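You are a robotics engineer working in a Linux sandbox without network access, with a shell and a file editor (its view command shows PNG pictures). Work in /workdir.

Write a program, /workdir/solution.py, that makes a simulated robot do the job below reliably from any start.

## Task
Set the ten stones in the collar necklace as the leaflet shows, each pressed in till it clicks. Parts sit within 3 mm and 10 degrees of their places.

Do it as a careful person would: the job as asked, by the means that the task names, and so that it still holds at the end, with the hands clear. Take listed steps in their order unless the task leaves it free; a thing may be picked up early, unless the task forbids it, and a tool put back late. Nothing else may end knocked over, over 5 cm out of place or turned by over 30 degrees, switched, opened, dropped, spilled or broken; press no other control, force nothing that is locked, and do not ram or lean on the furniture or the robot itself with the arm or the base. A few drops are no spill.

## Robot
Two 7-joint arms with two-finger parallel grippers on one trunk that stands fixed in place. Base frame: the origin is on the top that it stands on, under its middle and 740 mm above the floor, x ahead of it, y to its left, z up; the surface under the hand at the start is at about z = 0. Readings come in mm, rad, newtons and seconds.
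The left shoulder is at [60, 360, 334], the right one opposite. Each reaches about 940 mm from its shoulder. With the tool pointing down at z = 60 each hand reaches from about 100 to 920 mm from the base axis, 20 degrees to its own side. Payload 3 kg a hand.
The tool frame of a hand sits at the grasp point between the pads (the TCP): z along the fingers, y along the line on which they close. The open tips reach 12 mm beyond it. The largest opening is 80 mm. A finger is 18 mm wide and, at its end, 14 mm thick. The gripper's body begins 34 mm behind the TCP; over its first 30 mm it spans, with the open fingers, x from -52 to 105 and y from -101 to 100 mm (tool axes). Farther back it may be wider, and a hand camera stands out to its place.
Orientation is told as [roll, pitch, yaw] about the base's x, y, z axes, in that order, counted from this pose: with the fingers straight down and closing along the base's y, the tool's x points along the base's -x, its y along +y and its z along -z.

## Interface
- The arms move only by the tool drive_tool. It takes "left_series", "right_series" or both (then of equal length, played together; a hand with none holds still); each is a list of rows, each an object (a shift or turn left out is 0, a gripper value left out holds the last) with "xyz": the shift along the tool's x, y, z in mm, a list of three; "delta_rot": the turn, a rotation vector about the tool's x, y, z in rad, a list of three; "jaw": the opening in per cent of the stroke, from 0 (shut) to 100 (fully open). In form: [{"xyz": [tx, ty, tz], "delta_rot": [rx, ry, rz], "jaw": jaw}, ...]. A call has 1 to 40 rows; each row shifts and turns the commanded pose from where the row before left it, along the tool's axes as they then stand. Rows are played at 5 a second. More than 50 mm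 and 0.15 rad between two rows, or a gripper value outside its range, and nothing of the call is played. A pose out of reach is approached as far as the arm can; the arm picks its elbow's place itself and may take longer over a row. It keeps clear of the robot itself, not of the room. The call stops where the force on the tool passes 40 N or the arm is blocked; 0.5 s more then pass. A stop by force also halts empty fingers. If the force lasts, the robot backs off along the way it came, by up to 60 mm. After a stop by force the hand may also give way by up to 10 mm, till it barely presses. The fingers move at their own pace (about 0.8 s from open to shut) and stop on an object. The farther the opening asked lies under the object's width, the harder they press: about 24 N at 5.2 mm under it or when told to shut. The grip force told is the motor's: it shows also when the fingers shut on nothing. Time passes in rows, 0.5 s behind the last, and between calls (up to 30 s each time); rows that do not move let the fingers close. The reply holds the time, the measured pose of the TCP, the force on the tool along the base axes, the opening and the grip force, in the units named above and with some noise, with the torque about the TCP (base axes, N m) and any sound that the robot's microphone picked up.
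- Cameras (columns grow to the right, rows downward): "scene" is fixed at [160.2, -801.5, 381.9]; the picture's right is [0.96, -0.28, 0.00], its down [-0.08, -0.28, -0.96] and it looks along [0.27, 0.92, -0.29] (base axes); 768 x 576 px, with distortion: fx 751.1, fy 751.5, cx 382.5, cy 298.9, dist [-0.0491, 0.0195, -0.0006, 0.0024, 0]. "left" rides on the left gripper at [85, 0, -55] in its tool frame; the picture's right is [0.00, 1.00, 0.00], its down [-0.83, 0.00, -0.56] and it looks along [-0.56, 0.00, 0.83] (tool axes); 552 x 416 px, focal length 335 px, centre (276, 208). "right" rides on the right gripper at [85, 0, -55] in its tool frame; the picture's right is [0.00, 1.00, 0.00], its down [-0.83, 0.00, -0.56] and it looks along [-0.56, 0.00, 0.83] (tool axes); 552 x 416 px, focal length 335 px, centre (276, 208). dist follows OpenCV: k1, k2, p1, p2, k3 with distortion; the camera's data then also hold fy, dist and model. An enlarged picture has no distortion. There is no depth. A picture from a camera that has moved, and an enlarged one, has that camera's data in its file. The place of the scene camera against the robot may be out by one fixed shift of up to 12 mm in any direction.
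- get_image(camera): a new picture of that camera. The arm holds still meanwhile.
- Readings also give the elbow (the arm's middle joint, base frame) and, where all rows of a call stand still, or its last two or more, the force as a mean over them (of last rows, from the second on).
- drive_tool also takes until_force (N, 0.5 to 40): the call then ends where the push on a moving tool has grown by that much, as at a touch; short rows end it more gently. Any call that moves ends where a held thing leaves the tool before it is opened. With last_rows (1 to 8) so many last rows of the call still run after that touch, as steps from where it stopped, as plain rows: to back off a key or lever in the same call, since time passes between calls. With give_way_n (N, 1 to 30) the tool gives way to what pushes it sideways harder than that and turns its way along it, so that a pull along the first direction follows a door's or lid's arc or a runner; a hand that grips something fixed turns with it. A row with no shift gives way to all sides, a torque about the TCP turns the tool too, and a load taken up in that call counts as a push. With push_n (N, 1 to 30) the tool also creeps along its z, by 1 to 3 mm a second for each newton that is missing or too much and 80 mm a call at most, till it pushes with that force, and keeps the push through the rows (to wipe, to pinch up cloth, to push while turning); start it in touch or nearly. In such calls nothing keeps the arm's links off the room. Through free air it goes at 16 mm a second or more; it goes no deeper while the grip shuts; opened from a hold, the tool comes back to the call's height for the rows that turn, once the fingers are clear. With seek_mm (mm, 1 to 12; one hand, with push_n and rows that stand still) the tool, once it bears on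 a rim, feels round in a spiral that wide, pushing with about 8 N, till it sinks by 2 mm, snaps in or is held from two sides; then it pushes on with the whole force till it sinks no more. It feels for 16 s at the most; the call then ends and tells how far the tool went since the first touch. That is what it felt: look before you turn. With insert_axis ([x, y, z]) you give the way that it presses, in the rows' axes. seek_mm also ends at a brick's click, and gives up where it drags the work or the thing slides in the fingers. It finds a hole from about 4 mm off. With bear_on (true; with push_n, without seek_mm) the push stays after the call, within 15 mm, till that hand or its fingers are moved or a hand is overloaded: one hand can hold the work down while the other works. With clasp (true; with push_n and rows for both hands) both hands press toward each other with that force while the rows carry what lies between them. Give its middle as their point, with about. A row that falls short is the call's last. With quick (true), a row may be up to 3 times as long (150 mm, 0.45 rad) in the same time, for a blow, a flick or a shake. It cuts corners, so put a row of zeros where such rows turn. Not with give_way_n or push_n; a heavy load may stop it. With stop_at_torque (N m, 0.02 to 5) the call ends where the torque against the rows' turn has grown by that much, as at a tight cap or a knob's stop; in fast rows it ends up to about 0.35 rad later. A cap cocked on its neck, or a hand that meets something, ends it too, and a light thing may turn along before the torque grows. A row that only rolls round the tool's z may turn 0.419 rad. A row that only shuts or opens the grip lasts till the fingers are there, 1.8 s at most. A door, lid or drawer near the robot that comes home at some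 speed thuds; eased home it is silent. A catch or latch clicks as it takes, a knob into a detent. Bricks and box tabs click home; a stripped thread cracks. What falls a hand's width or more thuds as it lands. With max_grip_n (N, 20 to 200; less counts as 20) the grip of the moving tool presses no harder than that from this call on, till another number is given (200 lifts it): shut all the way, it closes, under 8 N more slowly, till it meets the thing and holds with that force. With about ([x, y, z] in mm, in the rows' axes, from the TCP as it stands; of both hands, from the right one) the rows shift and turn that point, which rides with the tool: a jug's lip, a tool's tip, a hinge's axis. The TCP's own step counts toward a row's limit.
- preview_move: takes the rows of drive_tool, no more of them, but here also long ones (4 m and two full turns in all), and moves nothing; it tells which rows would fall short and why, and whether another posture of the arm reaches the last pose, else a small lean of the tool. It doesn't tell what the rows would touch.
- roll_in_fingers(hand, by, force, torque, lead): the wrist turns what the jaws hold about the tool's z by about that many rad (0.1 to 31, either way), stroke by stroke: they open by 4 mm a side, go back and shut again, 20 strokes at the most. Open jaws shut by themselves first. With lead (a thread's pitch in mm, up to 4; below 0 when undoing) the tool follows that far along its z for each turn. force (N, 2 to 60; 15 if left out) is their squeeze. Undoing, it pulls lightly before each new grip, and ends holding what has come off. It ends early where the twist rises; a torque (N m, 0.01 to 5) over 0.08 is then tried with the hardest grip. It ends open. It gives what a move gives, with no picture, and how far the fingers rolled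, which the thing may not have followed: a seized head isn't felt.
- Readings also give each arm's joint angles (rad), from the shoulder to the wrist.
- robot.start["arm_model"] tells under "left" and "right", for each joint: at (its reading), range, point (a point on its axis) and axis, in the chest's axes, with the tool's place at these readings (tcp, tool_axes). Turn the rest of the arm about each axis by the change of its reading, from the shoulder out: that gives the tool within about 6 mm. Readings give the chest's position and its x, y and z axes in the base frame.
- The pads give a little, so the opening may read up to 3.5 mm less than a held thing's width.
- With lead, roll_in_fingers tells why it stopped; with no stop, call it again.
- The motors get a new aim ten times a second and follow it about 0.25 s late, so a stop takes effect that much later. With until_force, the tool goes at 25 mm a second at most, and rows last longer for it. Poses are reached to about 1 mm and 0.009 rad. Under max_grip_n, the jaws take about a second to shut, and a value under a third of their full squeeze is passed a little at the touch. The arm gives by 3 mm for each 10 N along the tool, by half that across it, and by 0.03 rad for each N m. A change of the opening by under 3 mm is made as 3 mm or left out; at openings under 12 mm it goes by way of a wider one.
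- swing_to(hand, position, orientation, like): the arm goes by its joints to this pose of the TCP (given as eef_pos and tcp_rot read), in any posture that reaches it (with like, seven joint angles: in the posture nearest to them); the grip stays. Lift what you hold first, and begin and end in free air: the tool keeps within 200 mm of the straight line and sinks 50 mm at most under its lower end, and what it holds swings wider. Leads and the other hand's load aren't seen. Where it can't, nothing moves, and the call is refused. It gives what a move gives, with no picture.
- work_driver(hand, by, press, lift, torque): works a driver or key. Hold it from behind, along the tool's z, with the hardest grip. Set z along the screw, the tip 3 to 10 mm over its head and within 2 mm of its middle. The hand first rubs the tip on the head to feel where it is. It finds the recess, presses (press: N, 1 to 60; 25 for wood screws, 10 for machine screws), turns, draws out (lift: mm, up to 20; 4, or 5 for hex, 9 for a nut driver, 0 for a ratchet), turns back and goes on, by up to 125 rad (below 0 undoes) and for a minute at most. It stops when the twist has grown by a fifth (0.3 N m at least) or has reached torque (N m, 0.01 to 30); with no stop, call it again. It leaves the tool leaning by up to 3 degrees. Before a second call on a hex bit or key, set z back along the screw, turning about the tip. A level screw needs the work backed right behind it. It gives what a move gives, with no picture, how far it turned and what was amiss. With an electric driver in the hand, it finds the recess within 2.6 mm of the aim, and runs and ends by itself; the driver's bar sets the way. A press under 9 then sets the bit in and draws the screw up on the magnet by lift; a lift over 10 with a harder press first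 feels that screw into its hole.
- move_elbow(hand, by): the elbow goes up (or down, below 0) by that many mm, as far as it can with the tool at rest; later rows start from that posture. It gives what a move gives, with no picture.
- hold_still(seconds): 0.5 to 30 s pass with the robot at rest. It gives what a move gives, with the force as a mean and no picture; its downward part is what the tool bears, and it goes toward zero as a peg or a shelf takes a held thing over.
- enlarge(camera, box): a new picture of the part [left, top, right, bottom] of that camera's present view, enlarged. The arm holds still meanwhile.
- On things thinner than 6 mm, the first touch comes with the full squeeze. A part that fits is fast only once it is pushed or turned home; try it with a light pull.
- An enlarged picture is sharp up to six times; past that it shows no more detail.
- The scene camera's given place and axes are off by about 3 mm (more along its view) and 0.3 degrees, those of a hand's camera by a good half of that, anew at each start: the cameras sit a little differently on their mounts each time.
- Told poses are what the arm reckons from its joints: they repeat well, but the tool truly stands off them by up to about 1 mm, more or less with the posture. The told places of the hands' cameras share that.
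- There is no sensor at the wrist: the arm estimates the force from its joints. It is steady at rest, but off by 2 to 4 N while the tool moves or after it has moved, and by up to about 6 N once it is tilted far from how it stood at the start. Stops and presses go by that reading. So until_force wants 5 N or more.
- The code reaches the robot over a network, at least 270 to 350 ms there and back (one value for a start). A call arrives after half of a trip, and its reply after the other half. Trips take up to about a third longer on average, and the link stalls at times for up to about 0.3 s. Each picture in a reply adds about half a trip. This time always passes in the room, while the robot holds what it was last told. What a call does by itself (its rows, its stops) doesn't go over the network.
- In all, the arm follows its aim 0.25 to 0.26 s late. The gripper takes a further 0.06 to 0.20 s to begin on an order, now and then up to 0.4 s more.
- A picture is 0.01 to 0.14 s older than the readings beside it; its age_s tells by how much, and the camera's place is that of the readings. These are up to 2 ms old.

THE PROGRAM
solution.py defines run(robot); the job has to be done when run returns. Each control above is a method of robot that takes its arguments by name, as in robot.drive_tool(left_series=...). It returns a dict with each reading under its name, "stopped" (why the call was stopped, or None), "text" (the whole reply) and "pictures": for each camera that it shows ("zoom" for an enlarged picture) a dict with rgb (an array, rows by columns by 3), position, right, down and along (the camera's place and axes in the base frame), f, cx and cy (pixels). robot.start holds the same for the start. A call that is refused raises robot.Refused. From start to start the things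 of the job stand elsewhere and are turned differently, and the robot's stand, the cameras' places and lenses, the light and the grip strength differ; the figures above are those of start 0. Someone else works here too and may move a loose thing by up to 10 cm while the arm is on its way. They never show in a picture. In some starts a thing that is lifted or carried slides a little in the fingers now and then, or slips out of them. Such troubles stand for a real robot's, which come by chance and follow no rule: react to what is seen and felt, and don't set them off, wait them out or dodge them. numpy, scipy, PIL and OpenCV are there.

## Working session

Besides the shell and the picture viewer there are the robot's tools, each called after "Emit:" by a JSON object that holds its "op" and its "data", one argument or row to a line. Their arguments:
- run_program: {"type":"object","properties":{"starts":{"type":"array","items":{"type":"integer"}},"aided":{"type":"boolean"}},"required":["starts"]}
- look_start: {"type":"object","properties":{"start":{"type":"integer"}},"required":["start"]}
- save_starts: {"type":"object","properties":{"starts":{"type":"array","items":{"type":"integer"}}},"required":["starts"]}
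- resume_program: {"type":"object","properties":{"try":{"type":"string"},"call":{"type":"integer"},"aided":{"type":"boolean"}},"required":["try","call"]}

Start 0 reads:
t: 0.0
left_eef_pos: [503.8, 282.7, 298.2]
left_tcp_rot: [0.0, 0.0, 0.0]
left_ft_force: [0.0, 0.0, 0.0]
left_wrist_torque: [0.0, 0.0, 0.0]
left_finger_gap: 80.1
left_finger_force: 0.1
left_joint angles: [0.094, -0.251, 0.077, 2.438, 0.023, 0.951, 0.154]
left_elbow: [61.0, 354.0, 661.0]
right_eef_pos: [590.3, -222.3, 260.1]
right_tcp_rot: [0.0, 0.0, 0.0]
right_ft_force: [0.0, 0.0, 0.0]
right_wrist_torque: [0.0, 0.0, 0.0]
right_finger_gap: 80.1
right_finger_force: 0.1
right_joint angles: [0.173, 0.082, 0.082, 2.162, -0.009, 0.897, 0.26]
right_elbow: [165.0, -335.1, 641.8]
chest position: [-0.0, 0.0, 334.0]
chest axes: [[1.0, 0.0, 0.0], [0.0, 1.0, 0.0], [0.0, 0.0, 1.0]]
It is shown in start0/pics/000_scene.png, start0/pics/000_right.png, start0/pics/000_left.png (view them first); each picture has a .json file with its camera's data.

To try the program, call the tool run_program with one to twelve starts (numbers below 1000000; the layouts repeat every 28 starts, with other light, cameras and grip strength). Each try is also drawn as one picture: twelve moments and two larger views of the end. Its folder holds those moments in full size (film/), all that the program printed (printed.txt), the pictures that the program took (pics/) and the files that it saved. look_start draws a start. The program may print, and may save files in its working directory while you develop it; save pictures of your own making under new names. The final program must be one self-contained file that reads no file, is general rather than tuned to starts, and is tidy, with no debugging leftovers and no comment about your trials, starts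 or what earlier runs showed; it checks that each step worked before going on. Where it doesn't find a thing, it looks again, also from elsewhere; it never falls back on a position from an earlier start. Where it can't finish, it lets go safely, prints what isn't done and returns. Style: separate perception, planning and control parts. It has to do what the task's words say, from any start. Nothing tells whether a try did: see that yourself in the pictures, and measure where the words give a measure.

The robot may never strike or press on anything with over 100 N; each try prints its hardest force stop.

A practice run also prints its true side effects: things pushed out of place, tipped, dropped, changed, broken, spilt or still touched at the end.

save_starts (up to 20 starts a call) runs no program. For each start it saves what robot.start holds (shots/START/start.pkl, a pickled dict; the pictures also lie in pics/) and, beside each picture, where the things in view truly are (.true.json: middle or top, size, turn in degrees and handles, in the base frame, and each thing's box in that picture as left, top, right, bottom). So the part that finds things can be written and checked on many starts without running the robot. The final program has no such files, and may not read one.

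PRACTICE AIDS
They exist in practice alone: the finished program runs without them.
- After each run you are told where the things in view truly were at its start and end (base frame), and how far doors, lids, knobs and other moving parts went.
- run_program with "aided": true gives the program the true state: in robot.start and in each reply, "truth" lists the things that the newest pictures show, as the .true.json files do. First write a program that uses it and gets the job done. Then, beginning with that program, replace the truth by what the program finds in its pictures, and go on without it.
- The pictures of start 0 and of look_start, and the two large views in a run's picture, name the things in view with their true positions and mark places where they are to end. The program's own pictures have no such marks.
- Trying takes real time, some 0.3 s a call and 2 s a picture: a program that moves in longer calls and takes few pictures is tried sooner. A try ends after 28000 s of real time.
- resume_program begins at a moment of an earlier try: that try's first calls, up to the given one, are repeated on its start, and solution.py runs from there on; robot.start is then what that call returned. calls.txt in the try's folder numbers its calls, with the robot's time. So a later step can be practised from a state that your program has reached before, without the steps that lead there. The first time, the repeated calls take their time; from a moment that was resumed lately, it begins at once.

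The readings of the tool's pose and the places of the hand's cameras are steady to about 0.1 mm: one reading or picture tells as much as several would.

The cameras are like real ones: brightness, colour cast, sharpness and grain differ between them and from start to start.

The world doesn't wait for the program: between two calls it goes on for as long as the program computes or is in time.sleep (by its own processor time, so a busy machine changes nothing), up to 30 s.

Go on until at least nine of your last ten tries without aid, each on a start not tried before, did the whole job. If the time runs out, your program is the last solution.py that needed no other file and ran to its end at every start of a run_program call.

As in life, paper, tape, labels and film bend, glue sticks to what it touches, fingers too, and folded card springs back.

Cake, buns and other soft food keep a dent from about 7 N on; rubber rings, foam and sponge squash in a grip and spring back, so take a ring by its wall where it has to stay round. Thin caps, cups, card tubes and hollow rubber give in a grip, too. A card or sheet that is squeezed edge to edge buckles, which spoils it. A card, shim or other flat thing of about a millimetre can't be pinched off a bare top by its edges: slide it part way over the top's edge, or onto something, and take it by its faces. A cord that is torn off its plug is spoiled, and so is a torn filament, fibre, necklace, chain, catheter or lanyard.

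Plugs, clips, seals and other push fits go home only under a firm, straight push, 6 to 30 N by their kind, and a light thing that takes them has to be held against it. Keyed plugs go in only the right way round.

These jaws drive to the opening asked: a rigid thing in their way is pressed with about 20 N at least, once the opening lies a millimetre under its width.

```bash
cd /workdir && ls -laR . | head -50 && cat start0/pics/*.json
```

```text
.:
total 16
drwxr-xr-x  4 agent agent 4096 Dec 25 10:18 .
drwxr-xr-x 22 root  root  4096 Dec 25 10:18 ..
drwxr-xr-x  2 agent agent 4096 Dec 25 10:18 pics
drwxr-xr-x  3 agent agent 4096 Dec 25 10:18 start0

./pics:
total 8
drwxr-xr-x 2 agent agent 4096 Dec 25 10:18 .
drwxr-xr-x 4 agent agent 4096 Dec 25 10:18 ..

./start0:
total 12
drwxr-xr-x 3 agent agent 4096 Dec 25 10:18 .
drwxr-xr-x 4 agent agent 4096 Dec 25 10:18 ..
drwxr-xr-x 2 agent agent 4096 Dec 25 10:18 pics

./start0/pics:
total 1184
drwxr-xr-x 2 agent agent   4096 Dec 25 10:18 .
drwxr-xr-x 3 agent agent   4096 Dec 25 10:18 ..
-rw-r--r-- 1 agent agent    190 Jan  1  1970 000_left.json
-rw-r--r-- 1 agent agent 295687 Jan  1  1970 000_left.png
-rw-r--r-- 1 agent agent    190 Jan  1  1970 000_right.json
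-rw-r--r-- 1 agent agent 285552 Jan  1  1970 000_right.png
-rw-r--r-- 1 agent agent    273 Jan  1  1970 000_scene.json
-rw-r--r-- 1 agent agent 602602 Jan  1  1970 000_scene.png
{"position": [418.0, 283.4, 353.7], "right": [0.0012, 1.0, 0.0008], "down": [0.8263, -0.0014, 0.5633], "along": [0.5633, -0.0, -0.8263], "f": 335.3, "cx": 276.0, "cy": 208.0, "age_s": 0.073}{"position": [504.3, -221.2, 315.2], "right": [0.0006, 1.0, 0.001], "down": [0.8264, -0.0011, 0.563], "along": [0.563, 0.0005, -0.8264], "f": 335.3, "cx": 276.0, "cy": 208.0, "age_s": 0.085}{"position": [160.2, -801.5, 381.9], "right": [0.9594, -0.2821, 0.0], "down": [-0.082, -0.2788, -0.9568], "along": [0.2699, 0.918, -0.2906], "f": 751.1, "cx": 382.5, "cy": 298.9, "fy": 751.5, "dist": [-0.0491, 0.0195, -0.0006, 0.0024, 0], "model": "radial", "age_s": 0.092}
```

View /workdir/start0/pics/000_scene.png

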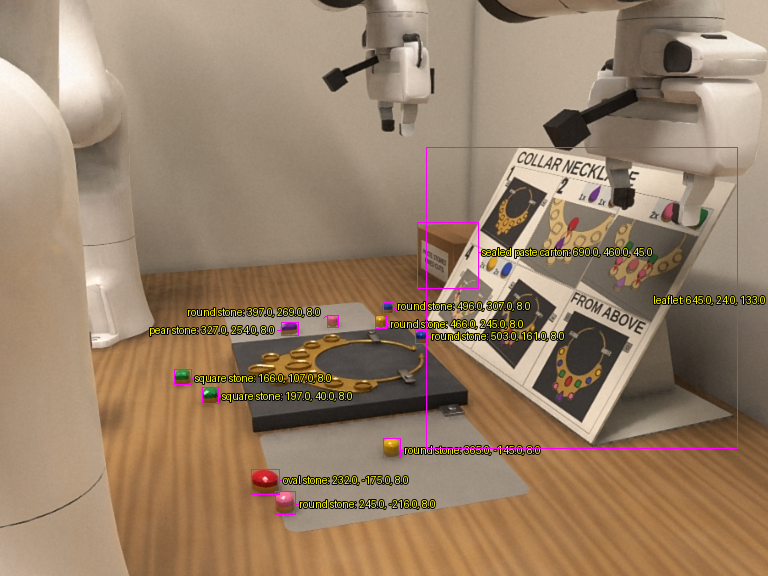

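View /workdir/start0/pics/000_right.png

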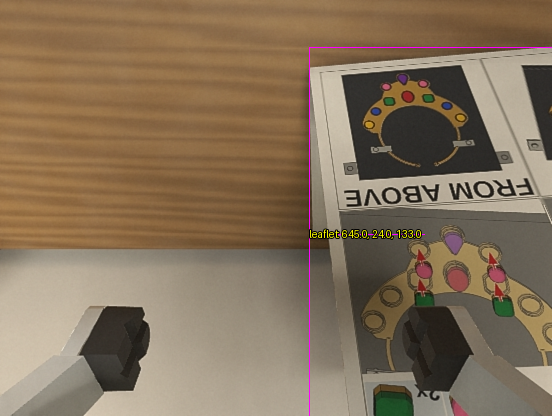

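View /workdir/start0/pics/000_left.png

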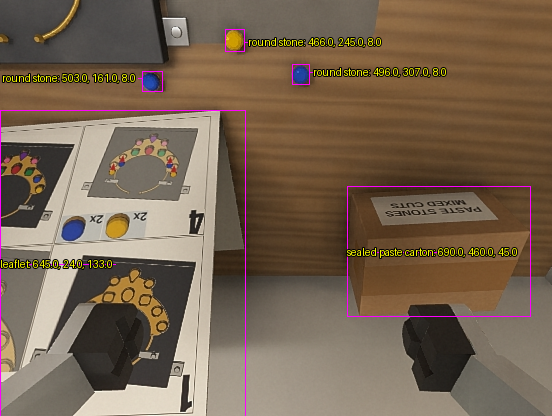

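Emit:
{"op": "save_starts", "data": {
  "starts": [0,1,2,3,4,5,6,7,8,9,10,11,12,13]
}}

```text
shots/0: start.pkl, pics/000_scene.true.json, pics/000_right.true.json, pics/000_left.true.json
shots/1: start.pkl, pics/000_scene.true.json, pics/000_right.true.json, pics/000_left.true.json
shots/2: start.pkl, pics/000_scene.true.json, pics/000_right.true.json, pics/000_left.true.json
shots/3: start.pkl, pics/000_scene.true.json, pics/000_right.true.json, pics/000_left.true.json
shots/4: start.pkl, pics/000_scene.true.json, pics/000_right.true.json, pics/000_left.true.json
shots/5: start.pkl, pics/000_scene.true.json, pics/000_right.true.json, pics/000_left.true.json
shots/6: start.pkl, pics/000_scene.true.json, pics/000_right.true.json, pics/000_left.true.json
shots/7: start.pkl, pics/000_scene.true.json, pics/000_right.true.json, pics/000_left.true.json
shots/8: start.pkl, pics/000_scene.true.json, pics/000_right.true.json, pics/000_left.true.json
shots/9: start.pkl, pics/000_scene.true.json, pics/000_right.true.json, pics/000_left.true.json
shots/10: start.pkl, pics/000_scene.true.json, pics/000_right.true.json, pics/000_left.true.json
shots/11: start.pkl, pics/000_scene.true.json, pics/000_right.true.json, pics/000_left.true.json
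shots/12: start.pkl, pics/000_scene.true.json, pics/000_right.true.json, pics/000_left.true.json
shots/13: start.pkl, pics/000_scene.true.json, pics/000_right.true.json, pics/000_left.true.json
```

Emit:
{"op": "look_start", "data": {
  "start": 1
}}

```text
t: 0.0
left_eef_pos: [616.5, 100.9, 290.8]
left_tcp_rot: [0.0, 0.0, 0.002]
left_ft_force: [0.0, 0.0, 0.0]
left_wrist_torque: [0.0, 0.0, 0.0]
left_finger_gap: 80.0
left_finger_force: 0.0
left_joint angles: [0.363, 0.234, 0.079, 1.873, -0.021, 1.037, 0.45]
left_elbow: [200.9, 299.9, 621.9]
right_eef_pos: [499.1, -323.2, 274.0]
right_tcp_rot: [0.0, 0.0, 0.0]
right_ft_force: [0.0, 0.0, 0.0]
right_wrist_torque: [0.0, 0.0, 0.0]
right_finger_gap: 80.0
right_finger_force: 0.2
right_joint angles: [0.002, -0.244, 0.082, 2.501, 0.024, 0.885, 0.065]
right_elbow: [63.0, -352.8, 661.1]
chest position: [-0.0, -0.0, 333.8]
chest axes: [[1.0, 0.0, 0.0], [0.0, 1.0, 0.0], [0.0, 0.0, 1.0]]
pictures: runs/002_start1/pics/000_scene.png, runs/002_start1/pics/000_right.png, runs/002_start1/pics/000_left.png
```

```bash
cd /workdir && ls -R shots/0 && cat shots/0/pics/000_scene.true.json; echo; cat shots/1/pics/000_scene.true.json; echo; python3 -c "
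import pickle,pprint
d=pickle.load(open('shots/0/start.pkl','rb'))
for k,v in d.items():
    if k=='pictures':
        for c,p in v.items(): print(c,{a:(b if a!='rgb' else b.shape) for a,b in p.items()})
    else: pprint.pprint((k,v),width=200)
"; nproc; free -g; python3 --version; pip list 2>/dev/null
```

```text
shots/0:
pics
start.pkl

shots/0/pics:
000_left.json
000_left.png
000_left.true.json
000_right.json
000_right.png
000_right.true.json
000_scene.json
000_scene.png
000_scene.true.json
{"time_s": 0.0, "things": [{"name": "oval stone", "centre": [232.0, -175.0, 8.0], "size": [21.0, 28.0, 16.0], "yaw": -131.0, "tilt": 0, "foot_top_z": [0.0, 16.0], "box": [251, 469, 279, 494]}, {"name": "pear stone", "centre": [327.0, 254.0, 8.0], "size": [19.0, 28.0, 16.0], "yaw": 114.0, "tilt": 0, "foot_top_z": [0.0, 16.0], "box": [281, 322, 298, 335]}, {"name": "square stone", "centre": [197.0, 40.0, 8.0], "size": [18.0, 18.0, 16.0], "yaw": 173.0, "tilt": 0, "foot_top_z": [0.0, 16.0], "box": [202, 387, 218, 403]}, {"name": "round stone", "centre": [503.0, 161.0, 8.0], "size": [17.0, 17.0, 16.0], "yaw": -19.0, "tilt": 0, "foot_top_z": [0.0, 16.0], "box": [415, 330, 427, 343]}, {"name": "round stone", "centre": [466.0, 245.0, 8.0], "size": [17.0, 17.0, 16.0], "yaw": -84.0, "tilt": 0, "foot_top_z": [0.0, 16.0], "box": [375, 315, 386, 328]}, {"name": "round stone", "centre": [245.0, -216.0, 8.0], "size": [17.0, 17.0, 16.0], "yaw": -178.0, "tilt": 0, "foot_top_z": [0.0, 16.0], "box": [275, 491, 295, 514]}, {"name": "square stone", "centre": [166.0, 107.0, 8.0], "size": [18.0, 18.0, 16.0], "yaw": 79.0, "tilt": 0, "foot_top_z": [0.0, 16.0], "box": [174, 369, 191, 384]}, {"name": "round stone", "centre": [496.0, 307.0, 8.0], "size": [17.0, 17.0, 16.0], "yaw": -97.0, "tilt": 0, "foot_top_z":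 [0.0, 16.0], "box": [383, 302, 393, 313]}, {"name": "round stone", "centre": [365.0, -145.0, 8.0], "size": [17.0, 17.0, 16.0], "yaw": -90.0, "tilt": 0, "foot_top_z": [0.0, 16.0], "box": [383, 438, 400, 457]}, {"name": "round stone", "centre": [397.0, 269.0, 8.0], "size": [17.0, 17.0, 16.0], "yaw": 171.0, "tilt": 0, "foot_top_z": [0.0, 16.0], "box": [327, 315, 338, 327]}, {"name": "leaflet", "centre": [645.0, 24.0, 133.0], "size": [420.0, 193.0, 265.0], "yaw": -85.0, "tilt": 0, "foot_top_z": [0.0, 265.0], "box": [426, 147, 737, 448]}, {"name": "sealed paste carton", "centre": [690.0, 460.0, 45.0], "size": [160.0, 120.0, 90.0], "yaw": -86.0, "tilt": 0, "foot_top_z": [0.0, 90.0], "box": [417, 222, 478, 288]}]}
{"time_s": 0.0, "things": [{"name": "oval stone", "centre": [357.0, -139.0, 8.0], "size": [21.0, 28.0, 16.0], "yaw": -62.0, "tilt": 0, "foot_top_z": [0.0, 16.0], "box": [464, 347, 480, 368]}, {"name": "pear stone", "centre": [367.0, 230.0, 8.0], "size": [19.0, 28.0, 16.0], "yaw": -81.0, "tilt": 0, "foot_top_z": [0.0, 16.0], "box": [238, 223, 253, 243]}, {"name": "square stone", "centre": [160.0, 37.0, 8.0], "size": [18.0, 18.0, 16.0], "yaw": 39.0, "tilt": 0, "foot_top_z": [0.0, 16.0], "box": [280, 413, 295, 430]}, {"name": "round stone", "centre": [322.0, -208.0, 8.0], "size": [17.0, 17.0, 16.0], "yaw": -167.0, "tilt": 0, "foot_top_z": [0.0, 16.0], "box": [501, 397, 513, 411]}, {"name": "round stone", "centre": [424.0, 237.0, 8.0], "size": [17.0, 17.0, 16.0], "yaw": 83.0, "tilt": 0, "foot_top_z": [0.0, 16.0], "box": [257, 193, 270, 206]}, {"name": "round stone", "centre": [202.0, 2.0, 8.0], "size": [17.0, 17.0, 16.0], "yaw": 162.0, "tilt": 0, "foot_top_z": [0.0, 16.0], "box": [320, 400, 332, 414]}, {"name": "square stone", "centre": [267.0, -352.0, 8.0], "size": [18.0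, 18.0, 16.0], "yaw": -177.0, "tilt": 0, "foot_top_z": [0.0, 16.0], "box": [580, 485, 598, 503]}, {"name": "round stone", "centre": [164.0, 267.0, 8.0], "size": [17.0, 17.0, 16.0], "yaw": 173.0, "tilt": 0, "foot_top_z": [0.0, 16.0], "box": [140, 333, 154, 346]}, {"name": "round stone", "centre": [256.0, -151.0, 8.0], "size": [17.0, 17.0, 16.0], "yaw": 66.0, "tilt": 0, "foot_top_z": [0.0, 16.0], "box": [439, 420, 453, 434]}, {"name": "round stone", "centre": [390.0, 142.0, 8.0], "size": [17.0, 17.0, 16.0], "yaw": 169.0, "tilt": 0, "foot_top_z": [0.0, 16.0], "box": [301, 240, 313, 254]}, {"name": "leaflet", "centre": [611.0, 10.0, 133.0], "size": [420.0, 193.0, 265.0], "yaw": -90.0, "tilt": 0, "foot_top_z": [0.0, 265.0], "box": [305, 7, 665, 283]}, {"name": "sealed paste carton", "centre": [690.0, 410.0, 45.0], "size": [160.0, 120.0, 90.0], "yaw": -86.0, "tilt": 0, "foot_top_z": [0.0, 90.0], "box": [186, -5, 320, 71]}, {"name": "flat bead", "centre": [300.0, -570.0, 5.0], "size": [21.0, 21.0, 9.0], "yaw": 90.0, "tilt": 0, "foot_top_z": [0.0, 9.0], "box": [746, 545, 758, 562]}]}
('stopped', None)
('text',
 't: 0.0\n'
 'left_eef_pos: [503.8, 282.7, 298.2]\n'
 'left_tcp_rot: [0.0, 0.0, 0.0]\n'
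 'left_ft_force: [0.0, 0.0, 0.0]\n'
 'left_wrist_torque: [0.0, 0.0, 0.0]\n'
 'left_finger_gap: 80.1\n'
 'left_finger_force: 0.1\n'
 'left_joint angles: [0.094, -0.251, 0.077, 2.438, 0.023, 0.951, 0.154]\n'
 'left_elbow: [61.0, 354.0, 661.0]\n'
 'right_eef_pos: [590.3, -222.3, 260.1]\n'
 'right_tcp_rot: [0.0, 0.0, 0.0]\n'
 'right_ft_force: [0.0, 0.0, 0.0]\n'
 'right_wrist_torque: [0.0, 0.0, 0.0]\n'
 'right_finger_gap: 80.1\n'
 'right_finger_force: 0.1\n'
 'right_joint angles: [0.173, 0.082, 0.082, 2.162, -0.009, 0.897, 0.26]\n'
 'right_elbow: [165.0, -335.1, 641.8]\n'
 'chest position: [-0.0, 0.0, 334.0]\n'
 'chest axes: [[1.0, 0.0, 0.0], [0.0, 1.0, 0.0], [0.0, 0.0, 1.0]]')
('t', 0.0)
('left_eef_pos', [503.8, 282.7, 298.2])
('left_tcp_rot', [0.0, 0.0, 0.0])
('left_ft_force', [0.0, 0.0, 0.0])
('left_wrist_torque', [0.0, 0.0, 0.0])
('left_finger_gap', 80.1)
('left_finger_force', 0.1)
('left_joint angles', [0.094, -0.251, 0.077, 2.438, 0.023, 0.951, 0.154])
('left_elbow', [61.0, 354.0, 661.0])
('right_eef_pos', [590.3, -222.3, 260.1])
('right_tcp_rot', [0.0, 0.0, 0.0])
('right_ft_force', [0.0, 0.0, 0.0])
('right_wrist_torque', [0.0, 0.0, 0.0])
('right_finger_gap', 80.1)
('right_finger_force', 0.1)
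('right_joint angles', [0.173, 0.082, 0.082, 2.162, -0.009, 0.897, 0.26])
('right_elbow', [165.0, -335.1, 641.8])
('chest position', [-0.0, 0.0, 334.0])
('chest axes', [[1.0, 0.0, 0.0], [0.0, 1.0, 0.0], [0.0, 0.0, 1.0]])
scene {'position': array([ 160.2, -801.5,  381.9]), 'right': array([ 0.9594, -0.2821,  0.    ]), 'down': array([-0.082 , -0.2788, -0.9568]), 'along': array([ 0.2699,  0.918 , -0.2906]), 'f': 751.1, 'cx': 382.5, 'cy': 298.9, 'fy': 751.5, 'dist': array([-0.0491,  0.0195, -0.0006,  0.0024,  0.    ]), 'model': 'radial', 'age_s': 0.092, 'rgb': (576, 768, 3)}
right {'position': array([ 504.3, -221.2,  315.2]), 'right': array([6.e-04, 1.e+00, 1.e-03]), 'down': array([ 0.8264, -0.0011,  0.563 ]), 'along': array([ 5.630e-01,  5.000e-04, -8.264e-01]), 'f': 335.3, 'cx': 276.0, 'cy': 208.0, 'age_s': 0.085, 'rgb': (416, 552, 3)}
left {'position': array([418. , 283.4, 353.7]), 'right': array([1.2e-03, 1.0e+00, 8.0e-04]), 'down': array([ 0.8263, -0.0014,  0.5633]), 'along': array([ 0.5633, -0.    , -0.8263]), 'f': 335.3, 'cx': 276.0, 'cy': 208.0, 'age_s': 0.073, 'rgb': (416, 552, 3)}
('arm_model',
 {'left': {'at': [0.0939, -0.25045, 0.0761, 2.43892, 0.02339, 0.95208, 0.15359],
           'axis': [[0.0, 0.0, -1.0], [0.0938, 0.9956, 0.0], [0.2468, -0.0233, -0.9688], [0.1669, 0.9858, 0.0188], [-0.8053, 0.1252, 0.5795], [0.1535, 0.9882, -0.0002], [-0.0006, 0.0003, 1.0]],
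           'point': [[60.0, 360.0, 0.0], [60.0, 360.0, 0.0], [-18.0, 367.4, 306.2], [60.8, 353.6, 326.6], [416.9, 296.3, 171.2], [416.9, 296.3, 171.2], [503.9, 282.8, 64.3]],
           'range': [[-2.86234, 2.86234], [-1.72788, 1.72788], [-2.86234, 2.86234], [0.10472, 3.03687], [-2.86234, 2.86234], [-0.57596, 3.12414], [-3.64774, 2.07694]],
           'slides': [False, False, False, False, False, False, False],
           'tcp': [504.0, 282.7, -35.7],
           'tool_axes': [[-1.0, 0.0005, -0.0006], [0.0005, 1.0, -0.0003], [0.0006, -0.0003, -1.0]]},
  'right': {'at': [0.17261, 0.08273, 0.08238, 2.16211, -0.0089, 0.89675, 0.26023],
            'axis': [[0.0, 0.0, 1.0], [-0.1717, 0.9851, 0.0], [0.0814, 0.0142, 0.9966], [-0.2519, 0.9677, 0.0068], [0.7552, 0.2009, -0.6239], [-0.2573, 0.9663, -0.0002], [0.0004, -0.0001, -1.0]],
            'point': [[60.0, -360.0, 0.0], [60.0, -360.0, 0.0], [85.7, -355.5, 315.0], [165.3, -334.8, 308.2], [505.2, -245.1, 133.0], [505.2, -245.1, 133.0], [590.3, -222.4, 26.1]],
            'range': [[-2.86234, 2.86234], [-1.72788, 1.72788], [-2.86234, 2.86234], [0.10472, 3.03687], [-2.86234, 2.86234], [-0.57596, 3.12414], [-3.64774, 2.07694]],
            'slides': [False, False, False, False, False, False, False],
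            'tcp': [590.3, -222.4, -73.9],
            'tool_axes': [[-1.0, 0.0001, -0.0004], [0.0001, 1.0, -0.0001], [0.0004, -0.0001, -1.0]]}})
2
               total        used        free      shared  buff/cache   available
Mem:               3           0           3           0           0           3
Swap:              0           0           0
Python 3.13.15
```

Emit:
{"op": "save_starts", "data": {
  "starts": [14,15,16,17,18,19,20,21,22,23,24,25,26,27]
}}

```text
shots/14: start.pkl, pics/000_scene.true.json, pics/000_right.true.json, pics/000_left.true.json
shots/15: start.pkl, pics/000_scene.true.json, pics/000_right.true.json, pics/000_left.true.json
shots/16: start.pkl, pics/000_scene.true.json, pics/000_right.true.json, pics/000_left.true.json
shots/17: start.pkl, pics/000_scene.true.json, pics/000_right.true.json, pics/000_left.true.json
shots/18: start.pkl, pics/000_scene.true.json, pics/000_right.true.json, pics/000_left.true.json
shots/19: start.pkl, pics/000_scene.true.json, pics/000_right.true.json, pics/000_left.true.json
shots/20: start.pkl, pics/000_scene.true.json, pics/000_right.true.json, pics/000_left.true.json
shots/21: start.pkl, pics/000_scene.true.json, pics/000_right.true.json, pics/000_left.true.json
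shots/22: start.pkl, pics/000_scene.true.json, pics/000_right.true.json, pics/000_left.true.json
shots/23: start.pkl, pics/000_scene.true.json, pics/000_right.true.json, pics/000_left.true.json
shots/24: start.pkl, pics/000_scene.true.json, pics/000_right.true.json, pics/000_left.true.json
shots/25: start.pkl, pics/000_scene.true.json, pics/000_right.true.json, pics/000_left.true.json
shots/26: start.pkl, pics/000_scene.true.json, pics/000_right.true.json, pics/000_left.true.json
shots/27: start.pkl, pics/000_scene.true.json, pics/000_right.true.json, pics/000_left.true.json
```

View /workdir/runs/002_start1/pics/000_scene.png

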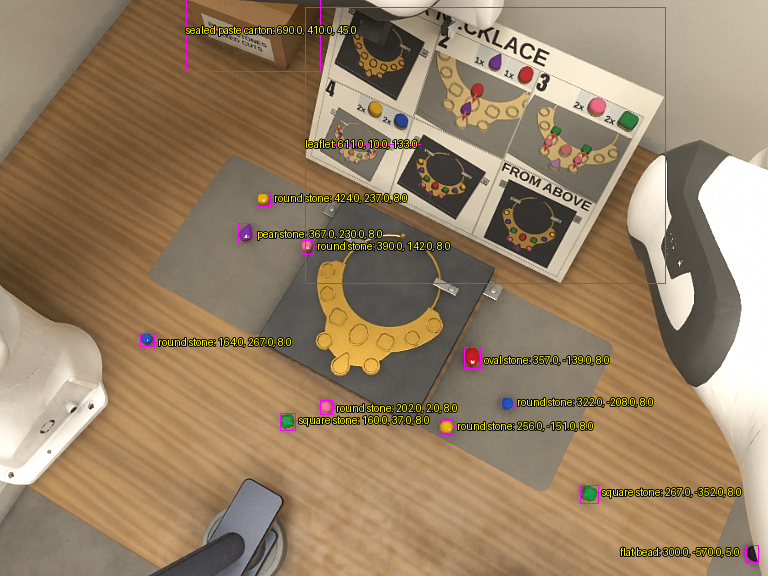

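```bash
cd /workdir && mkdir -p dev && cat > dev/sheet.py <<'E'
import pickle,json,numpy as np,cv2
for g in range(0,28,6):
    ims=[]
    for s in range(g,g+6):
        if s<28:
            d=pickle.load(open(f'shots/{s}/start.pkl','rb'))
            im=d['pictures']['scene']['rgb'][:,:,::-1].copy()
            im=cv2.resize(im,(768,576))
            cv2.putText(im,str(s),(10,30),0,1,(0,0,255),2)
        else: im=np.zeros((576,768,3),np.uint8)
        ims.append(im)
    cv2.imwrite(f'dev/sheet{g}.png',np.vstack([np.hstack(ims[:3]),np.hstack(ims[3:])]))
for s in range(28):
    d=pickle.load(open(f'shots/{s}/start.pkl','rb'))
    th={}
    for c in ['scene','left','right']:
        for t in json.load(open(f'shots/{s}/pics/000_{c}.true.json'))['things']:
            th[(t['name'],tuple(t['centre']))]=t
    p=d['pictures']['scene']
    print(s,p['position'],p['along'],p['f'],p['rgb'].shape,d['pictures']['left']['f'],d['pictures']['left']['rgb'].shape,list(d['pictures']['left'].keys())[7:],d['left_eef_pos'],d['right_eef_pos'])
    print('    ',' '.join(f"{k[0][:2]}({k[1][0]:.0f},{k[1][1]:.0f},{k[1][2]:.0f})" for k,t in th.items() if 'stone' in k[0]))
    print('    ',[(k[0],k[1],t['size'],t['yaw']) for k,t in th.items() if 'stone' not in k[0]])
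E
python3 dev/sheet.py
```

```text
0 [ 160.2 -801.5  381.9] [ 0.2699  0.918  -0.2906] 751.1 (576, 768, 3) 335.3 (416, 552, 3) ['age_s', 'rgb'] [503.8, 282.7, 298.2] [590.3, -222.3, 260.1]
     ov(232,-175,8) pe(327,254,8) sq(197,40,8) ro(503,161,8) ro(466,245,8) ro(245,-216,8) sq(166,107,8) ro(496,307,8) ro(365,-145,8) ro(397,269,8)
     [('leaflet', (645.0, 24.0, 133.0), [420.0, 193.0, 265.0], -85.0), ('sealed paste carton', (690.0, 460.0, 45.0), [160.0, 120.0, 90.0], -86.0)]
1 [  81.  -158.5  998.6] [ 0.2862  0.1575 -0.9451] 749.7 (576, 768, 3) 335.3 (416, 552, 3) ['age_s', 'rgb'] [616.5, 100.9, 290.8] [499.1, -323.2, 274.0]
     ov(357,-139,8) pe(367,230,8) sq(160,37,8) ro(322,-208,8) ro(424,237,8) ro(202,2,8) sq(267,-352,8) ro(164,267,8) ro(256,-151,8) ro(390,142,8)
     [('leaflet', (611.0, 10.0, 133.0), [420.0, 193.0, 265.0], -90.0), ('sealed paste carton', (690.0, 410.0, 45.0), [160.0, 120.0, 90.0], -86.0), ('flat bead', (300.0, -570.0, 5.0), [21.0, 21.0, 9.0], 90.0)]
2 [  68.3 -836.6  606.5] [ 0.2289  0.8286 -0.5108] 578.6 (576, 768, 3) 335.3 (416, 552, 3) ['age_s', 'rgb'] [641.1, 110.3, 302.7] [504.3, -443.7, 246.4]
     pe(337,258,8) sq(267,144,8) ro(447,-328,8) ro(324,110,8) ro(437,-235,8) sq(399,-308,8) ro(396,244,8) ro(296,-192,8)
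     [('leaflet', (633.0, -127.0, 133.0), [420.0, 193.0, 265.0], -92.0), ('sealed paste carton', (690.0, 360.0, 45.0), [160.0, 120.0, 90.0], -86.0)]
3 [  98.9 -134.  1056. ] [ 0.1846  0.1214 -0.9753] 751.1 (576, 768, 3) 335.3 (416, 552, 3) ['age_s', 'rgb'] [544.0, 132.8, 294.6] [576.8, -378.5, 283.8]
     ov(426,-214,8) pe(331,162,8) sq(238,114,8) ro(355,-376,8) ro(401,147,8) ro(476,-238,8) sq(333,-200,8) ro(292,285,8) ro(95,-132,8) ro(402,95,8)
     [('leaflet', (636.0, 5.0, 133.0), [420.0, 193.0, 265.0], -93.0), ('sealed paste carton', (690.0, 360.0, 45.0), [160.0, 120.0, 90.0], -86.0)]
4 [   0.  -185.2  990.5] [ 0.1937  0.3131 -0.9298] 645.8 (576, 768, 3) 335.3 (416, 552, 3) ['age_s', 'rgb'] [586.2, 188.8, 254.6] [536.7, -203.1, 266.6]
     ov(95,-45,8) pe(398,287,8) sq(68,184,8) ro(157,-144,8) ro(473,74,8) ro(418,-223,8) sq(378,-178,8) ro(452,232,8) ro(296,-145,8) ro(328,203,8)
     [('leaflet', (605.0, 54.0, 133.0), [420.0, 193.0, 265.0], -89.0), ('sealed paste carton', (640.0, 410.0, 45.0), [160.0, 120.0, 90.0], -86.0)]
5 [ -58.8   83.  1045. ] [ 0.4347 -0.0761 -0.8973] 751.1 (576, 768, 3) 335.3 (416, 552, 3) ['age_s', 'rgb'] [537.7, 273.0, 260.7] [598.3, -277.0, 260.4]
     ov(374,-157,8) pe(464,-38,8) sq(353,173,8) ro(127,-232,8) ro(374,224,8) ro(234,-151,8) sq(129,-44,8) ro(237,291,8) ro(285,-178,8) ro(336,307,8)
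     [('sealed paste carton', (640.0, 410.0, 45.0), [160.0, 120.0, 90.0], -86.0), ('leaflet', (604.0, -8.0, 133.0), [420.0, 193.0, 265.0], -89.0)]
6 [  67.6 -257.   976.6] [ 0.2327  0.3076 -0.9226] 672.1 (576, 768, 3) 335.3 (416, 552, 3) ['age_s', 'rgb'] [629.5, 81.6, 271.6] [454.7, -368.7, 341.6]
     ov(509,-198,8) pe(202,-99,8) sq(199,-29,8) ro(127,-197,8) ro(224,156,8) ro(312,-190,8) sq(328,-323,8) ro(370,320,8) ro(168,19,8) ro(125,141,8)
     [('leaflet', (648.0, -25.0, 133.0), [420.0, 193.0, 265.0], -92.0), ('sealed paste carton', (690.0, 360.0, 45.0), [160.0, 120.0, 90.0], -86.0), ('end loop', (425.0, -656.0, 16.0), [19.0, 16.0, 32.0], -90.0)]
7 [  64.7  169.2 1087. ] [ 0.166  -0.1408 -0.976 ] 631.0 (576, 768, 3) 335.3 (416, 552, 3) ['age_s', 'rgb'] [618.4, 227.7, 334.8] [602.7, -226.2, 322.1]
     ov(245,-182,8) pe(449,274,8) sq(158,131,8) ro(322,-141,8) ro(356,227,8) ro(234,-139,8) sq(380,-99,8) ro(520,108,8) ro(497,-65,8)
     [('leaflet', (661.0, 74.0, 133.0), [420.0, 193.0, 265.0], -90.0), ('sealed paste carton', (690.0, 460.0, 45.0), [160.0, 120.0, 90.0], -86.0)]
8 [  73.6   77.5 1085.9] [ 0.2145 -0.0996 -0.9716] 735.0 (576, 768, 3) 335.3 (416, 552, 3) ['age_s', 'rgb'] [598.2, 298.8, 298.5] [594.2, -302.3, 259.9]
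     ov(150,-186,8) pe(164,142,8) sq(386,285,8) ro(405,-164,8) ro(341,225,8) ro(206,-71,8) sq(337,-317,8) ro(193,187,8) ro(115,-19,8) ro(495,229,8)
     [('sealed paste carton', (690.0, 460.0, 45.0), [160.0, 120.0, 90.0], -86.0), ('leaflet', (646.0, 51.0, 133.0), [420.0, 193.0, 265.0], -89.0), ('end loop', (425.0, -556.0, 16.0), [19.0, 16.0, 32.0], -90.0), ('faceted bead', (355.0, -550.0, 8.0), [22.0, 22.0, 15.0], 90.0), ('charm bar', (425.0, -630.0, 49.0), [20.0, 20.0, 99.0], -100.0), ('flat bead', (300.0, -520.0, 5.0), [21.0, 21.0, 9.0], 90.0)]
9 [ -65.7   11.6 1071. ] [ 0.4366 -0.0282 -0.8992] 695.5 (576, 768, 3) 335.3 (416, 552, 3) ['age_s', 'rgb'] [637.6, 213.1, 347.7] [567.6, -399.8, 321.3]
     ov(100,-197,8) pe(332,132,8) sq(412,294,8) ro(371,-244,8) ro(516,220,8) ro(184,-173,8) sq(305,-227,8) ro(312,173,8) ro(377,-291,8) ro(455,209,8)
     [('sealed paste carton', (690.0, 360.0, 45.0), [160.0, 120.0, 90.0], -86.0), ('leaflet', (636.0, -82.0, 133.0), [420.0, 193.0, 265.0], -95.0), ('end loop', (425.0, -656.0, 16.0), [19.0, 16.0, 32.0], -90.0)]
10 [ 174.1 -680.1  746.3] [ 0.2647  0.6657 -0.6977] 701.0 (576, 768, 3) 335.3 (416, 552, 3) ['age_s', 'rgb'] [547.8, 205.5, 257.7] [639.5, -264.1, 337.8]
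     ov(340,-219,8) pe(317,128,8) sq(395,249,8) ro(485,-221,8) ro(221,119,8) ro(199,-257,8) sq(523,-25,8) ro(321,172,8) ro(176,-75,8) ro(143,194,8)
     [('sealed paste carton', (690.0, 360.0, 45.0), [160.0, 120.0, 90.0], -86.0), ('leaflet', (657.0, -15.0, 133.0), [420.0, 193.0, 265.0], -87.0)]
11 [  79.  -843.   436.7] [ 0.3633  0.8657 -0.3445] 751.1 (576, 768, 3) 335.3 (416, 552, 3) ['age_s', 'rgb'] [527.0, 197.3, 304.9] [513.8, -233.0, 316.5]
     ov(308,-279,8) pe(337,124,8) sq(523,99,8) ro(402,-229,8) ro(152,178,8) ro(328,-181,8) sq(499,-200,8) ro(463,146,8) ro(271,126,8) ro(217,76,8)
     [('leaflet', (650.0, -77.0, 133.0), [420.0, 193.0, 265.0], -91.0), ('sealed paste carton', (690.0, 360.0, 45.0), [160.0, 120.0, 90.0], -86.0)]
12 [ 35.2 -46.6 993.6] [ 0.3614  0.058  -0.9306] 669.6 (576, 768, 3) 335.3 (416, 552, 3) ['age_s', 'rgb'] [572.7, 211.7, 318.2] [633.7, -262.2, 324.9]
     ov(401,-233,8) pe(199,70,8) sq(337,250,8) ro(333,-203,8) ro(282,200,8) ro(196,-46,8) sq(499,-77,8) ro(226,236,8) ro(445,-209,8) ro(456,169,8)
     [('leaflet', (646.0, -28.0, 133.0), [420.0, 193.0, 265.0], -94.0), ('sealed paste carton', (690.0, 410.0, 45.0), [160.0, 120.0, 90.0], -86.0)]
13 [  65.2  109.3 1061.5] [ 0.2081 -0.1156 -0.9712] 631.3 (576, 768, 3) 335.3 (416, 552, 3) ['age_s', 'rgb'] [549.8, 152.9, 300.9] [504.5, -280.7, 291.4]
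     ov(173,-61,8) pe(142,56,8) sq(228,116,8) ro(377,-338,8) ro(400,284,8) ro(350,-271,8) sq(540,-320,8) ro(410,134,8) ro(203,-238,8) ro(517,66,8)
     [('leaflet', (667.0, 39.0, 133.0), [420.0, 193.0, 265.0], -90.0), ('sealed paste carton', (690.0, 360.0, 45.0), [160.0, 120.0, 90.0], -86.0)]
14 [ -83.5 -290.2  879.6] [ 0.3941  0.4258 -0.8145] 614.3 (576, 768, 3) 335.3 (416, 552, 3) ['age_s', 'rgb'] [459.5, 302.5, 326.3] [660.0, -160.2, 291.5]
     ov(291,-114,8) pe(120,44,8) sq(358,378,8) ro(264,-171,8) ro(330,231,8) ro(301,-224,8) sq(204,-118,8) ro(179,297,8) ro(368,-190,8) ro(221,230,8)
     [('leaflet', (589.0, 6.0, 133.0), [420.0, 193.0, 265.0], -95.0), ('sealed paste carton', (640.0, 460.0, 45.0), [160.0, 120.0, 90.0], -86.0)]
15 [   4.  -117.  1009.1] [ 0.2229  0.1342 -0.9656] 605.1 (576, 768, 3) 335.3 (416, 552, 3) ['age_s', 'rgb'] [640.9, 155.8, 265.4] [575.5, -246.8, 251.3]
     ov(109,35,8) pe(254,266,8) sq(289,218,8) ro(310,-80,8) ro(131,-44,8) ro(289,-169,8) sq(335,-193,8) ro(189,299,8) ro(143,-159,8) ro(107,80,8)
     [('leaflet', (606.0, -18.0, 133.0), [420.0, 193.0, 265.0], -90.0), ('sealed paste carton', (640.0, 460.0, 45.0), [160.0, 120.0, 90.0], -86.0)]
16 [ 119.2  -67.5 1024.7] [ 0.1083  0.1325 -0.9852] 646.6 (576, 768, 3) 335.3 (416, 552, 3) ['age_s', 'rgb'] [527.6, 191.6, 347.8] [472.5, -225.3, 348.4]
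     ov(409,-249,8) pe(514,68,8) sq(169,88,8) ro(394,-146,8) ro(225,236,8) ro(515,-177,8) sq(195,-60,8) ro(237,338,8) ro(342,-134,8) ro(198,173,8)
     [('leaflet', (651.0, 136.0, 133.0), [420.0, 193.0, 265.0], -88.0), ('sealed paste carton', (690.0, 460.0, 45.0), [160.0, 120.0, 90.0], -86.0)]
17 [-161.5  359.9  779.5] [ 0.5099 -0.5107 -0.6922] 738.5 (576, 768, 3) 335.3 (416, 552, 3) ['age_s', 'rgb'] [578.8, 78.4, 306.6] [438.5, -342.1, 274.9]
     ov(430,-341,8) sq(275,128,8) ro(447,-251,8) ro(182,32,8) ro(493,-210,8) sq(356,-273,8) ro(503,62,8) ro(505,8,8) ro(500,125,8)
     [('leaflet', (646.0, -108.0, 133.0), [420.0, 193.0, 265.0], -91.0), ('sealed paste carton', (690.0, 360.0, 45.0), [160.0, 120.0, 90.0], -86.0), ('end loop', (425.0, -656.0, 16.0), [19.0, 16.0, 32.0], -90.0), ('flat bead', (300.0, -620.0, 5.0), [21.0, 21.0, 9.0], 90.0), ('faceted bead', (355.0, -650.0, 8.0), [22.0, 22.0, 15.0], 90.0)]
18 [  31.     6.9 1058.2] [ 0.1981  0.0101 -0.9801] 658.5 (576, 768, 3) 335.3 (416, 552, 3) ['age_s', 'rgb'] [504.8, 216.5, 303.6] [668.4, -193.8, 287.5]
     ov(202,-275,8) pe(353,269,8) sq(178,205,8) ro(281,-111,8) ro(322,331,8) ro(67,-53,8) sq(414,-123,8) ro(181,342,8) ro(458,-70,8) ro(292,254,8)
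     [('leaflet', (610.0, 31.0, 133.0), [420.0, 193.0, 265.0], -88.0), ('sealed paste carton', (640.0, 460.0, 45.0), [160.0, 120.0, 90.0], -86.0)]
19 [  16.7  116.1 1006.2] [ 0.3516 -0.1106 -0.9296] 640.8 (576, 768, 3) 335.3 (416, 552, 3) ['age_s', 'rgb'] [514.2, 196.9, 330.9] [496.0, -280.9, 333.6]
     ov(215,-164,8) pe(392,208,8) sq(315,319,8) ro(309,-149,8) ro(332,176,8) ro(209,-224,8) sq(441,-258,8) ro(201,128,8) ro(489,-275,8) ro(518,77,8)
     [('leaflet', (658.0, 21.0, 133.0), [420.0, 193.0, 265.0], -92.0), ('sealed paste carton', (690.0, 410.0, 45.0), [160.0, 120.0, 90.0], -86.0)]
20 [  20.1 -630.7  734.7] [ 0.4665  0.5757 -0.6715] 701.5 (576, 768, 3) 335.3 (416, 552, 3) ['age_s', 'rgb'] [678.7, 145.0, 267.1] [558.4, -334.1, 327.6]
     ov(319,-182,8) pe(396,158,8) sq(272,191,8) ro(301,302,8) ro(517,-105,8) sq(408,-334,8) ro(278,136,8) ro(304,-302,8) ro(519,125,8)
     [('leaflet', (659.0, -96.0, 133.0), [420.0, 193.0, 265.0], -92.0), ('sealed paste carton', (690.0, 360.0, 45.0), [160.0, 120.0, 90.0], -86.0)]
21 [ 216.2 -593.1  693. ] [ 0.1657  0.7106 -0.6838] 639.0 (576, 768, 3) 335.3 (416, 552, 3) ['age_s', 'rgb'] [601.5, 253.1, 324.9] [507.2, -210.0, 355.0]
     ov(428,-192,8) pe(154,249,8) sq(362,214,8) ro(327,-123,8) ro(424,237,8) ro(253,-131,8) sq(323,-177,8) ro(243,218,8) ro(203,-215,8) ro(363,273,8)
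     [('sealed paste carton', (690.0, 460.0, 45.0), [160.0, 120.0, 90.0], -86.0), ('leaflet', (652.0, -16.0, 133.0), [420.0, 193.0, 265.0], -86.0)]
22 [  80.3   46.2 1016.5] [ 0.1791 -0.0804 -0.9805] 568.8 (576, 768, 3) 335.3 (416, 552, 3) ['age_s', 'rgb'] [554.6, 183.5, 253.3] [589.1, -208.5, 283.4]
     ov(336,-229,8) pe(384,223,8) sq(180,37,8) ro(161,-194,8) ro(527,202,8) ro(522,-27,8) sq(157,-42,8) ro(116,208,8) ro(367,-95,8) ro(455,213,8)
     [('leaflet', (652.0, -6.0, 133.0), [420.0, 193.0, 265.0], -90.0), ('sealed paste carton', (690.0, 460.0, 45.0), [160.0, 120.0, 90.0], -86.0)]
23 [  42.   157.4 1012.7] [ 0.2707 -0.2002 -0.9416] 734.5 (576, 768, 3) 335.3 (416, 552, 3) ['age_s', 'rgb'] [537.7, 183.4, 258.0] [492.2, -260.8, 277.8]
     ov(274,-210,8) pe(446,147,8) sq(402,138,8) ro(202,-278,8) ro(243,317,8) ro(289,-282,8) sq(369,-272,8) ro(493,284,8) ro(468,-275,8) ro(353,203,8)
     [('leaflet', (622.0, 31.0, 133.0), [420.0, 193.0, 265.0], -97.0), ('sealed paste carton', (690.0, 360.0, 45.0), [160.0, 120.0, 90.0], -86.0)]
24 [ 158.1 -602.7  712.7] [ 0.1838  0.7246 -0.6642] 684.6 (576, 768, 3) 335.3 (416, 552, 3) ['age_s', 'rgb'] [468.6, 224.7, 319.1] [495.2, -187.5, 299.0]
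     ov(304,-204,8) pe(113,202,8) sq(142,78,8) ro(332,-144,8) ro(435,270,8) ro(96,67,8) sq(445,101,8) ro(124,155,8) ro(227,-130,8) ro(262,286,8)
     [('leaflet', (587.0, 23.0, 133.0), [420.0, 193.0, 265.0], -85.0), ('sealed paste carton', (640.0, 460.0, 45.0), [160.0, 120.0, 90.0], -86.0)]
25 [ 128.5 -148.1 1032.7] [ 0.1689  0.3133 -0.9345] 681.4 (576, 768, 3) 335.3 (416, 552, 3) ['age_s', 'rgb'] [434.4, 337.7, 354.4] [682.9, -134.8, 302.2]
     ov(491,-53,8) pe(532,118,8) sq(348,379,8) ro(369,-126,8) ro(523,291,8) ro(449,-255,8) sq(158,48,8) ro(348,297,8) ro(406,-76,8) ro(226,256,8)
     [('leaflet', (663.0, 114.0, 133.0), [420.0, 193.0, 265.0], -90.0), ('sealed paste carton', (690.0, 510.0, 45.0), [160.0, 120.0, 90.0], -86.0)]
26 [ 128.4  101.7 1012.3] [ 0.1623 -0.1867 -0.9689] 751.1 (576, 768, 3) 335.3 (416, 552, 3) ['age_s', 'rgb'] [565.4, 146.9, 324.9] [616.3, -294.5, 298.1]
     ov(287,-220,8) pe(158,97,8) sq(324,-106,8) ro(380,-123,8) ro(305,245,8) ro(300,-175,8) sq(353,-229,8) ro(181,147,8) ro(172,53,8) ro(379,225,8)
     [('leaflet', (623.0, -9.0, 133.0), [420.0, 193.0, 265.0], -96.0), ('end loop', (425.0, -556.0, 16.0), [19.0, 16.0, 32.0], -90.0), ('sealed paste carton', (690.0, 460.0, 45.0), [160.0, 120.0, 90.0], -86.0)]
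27 [ 131.1  -60.5 1013.5] [ 0.1241  0.0764 -0.9893] 733.7 (576, 768, 3) 335.3 (416, 552, 3) ['age_s', 'rgb'] [520.4, 118.4, 326.5] [522.7, -301.0, 285.6]
     ov(297,-245,8) pe(257,281,8) sq(209,141,8) ro(206,-247,8) ro(322,259,8) ro(518,-173,8) sq(366,-238,8) ro(400,111,8) ro(374,-313,8) ro(358,179,8)
     [('leaflet', (652.0, -24.0, 133.0), [420.0, 193.0, 265.0], -87.0), ('sealed paste carton', (690.0, 360.0, 45.0), [160.0, 120.0, 90.0], -86.0)]
```

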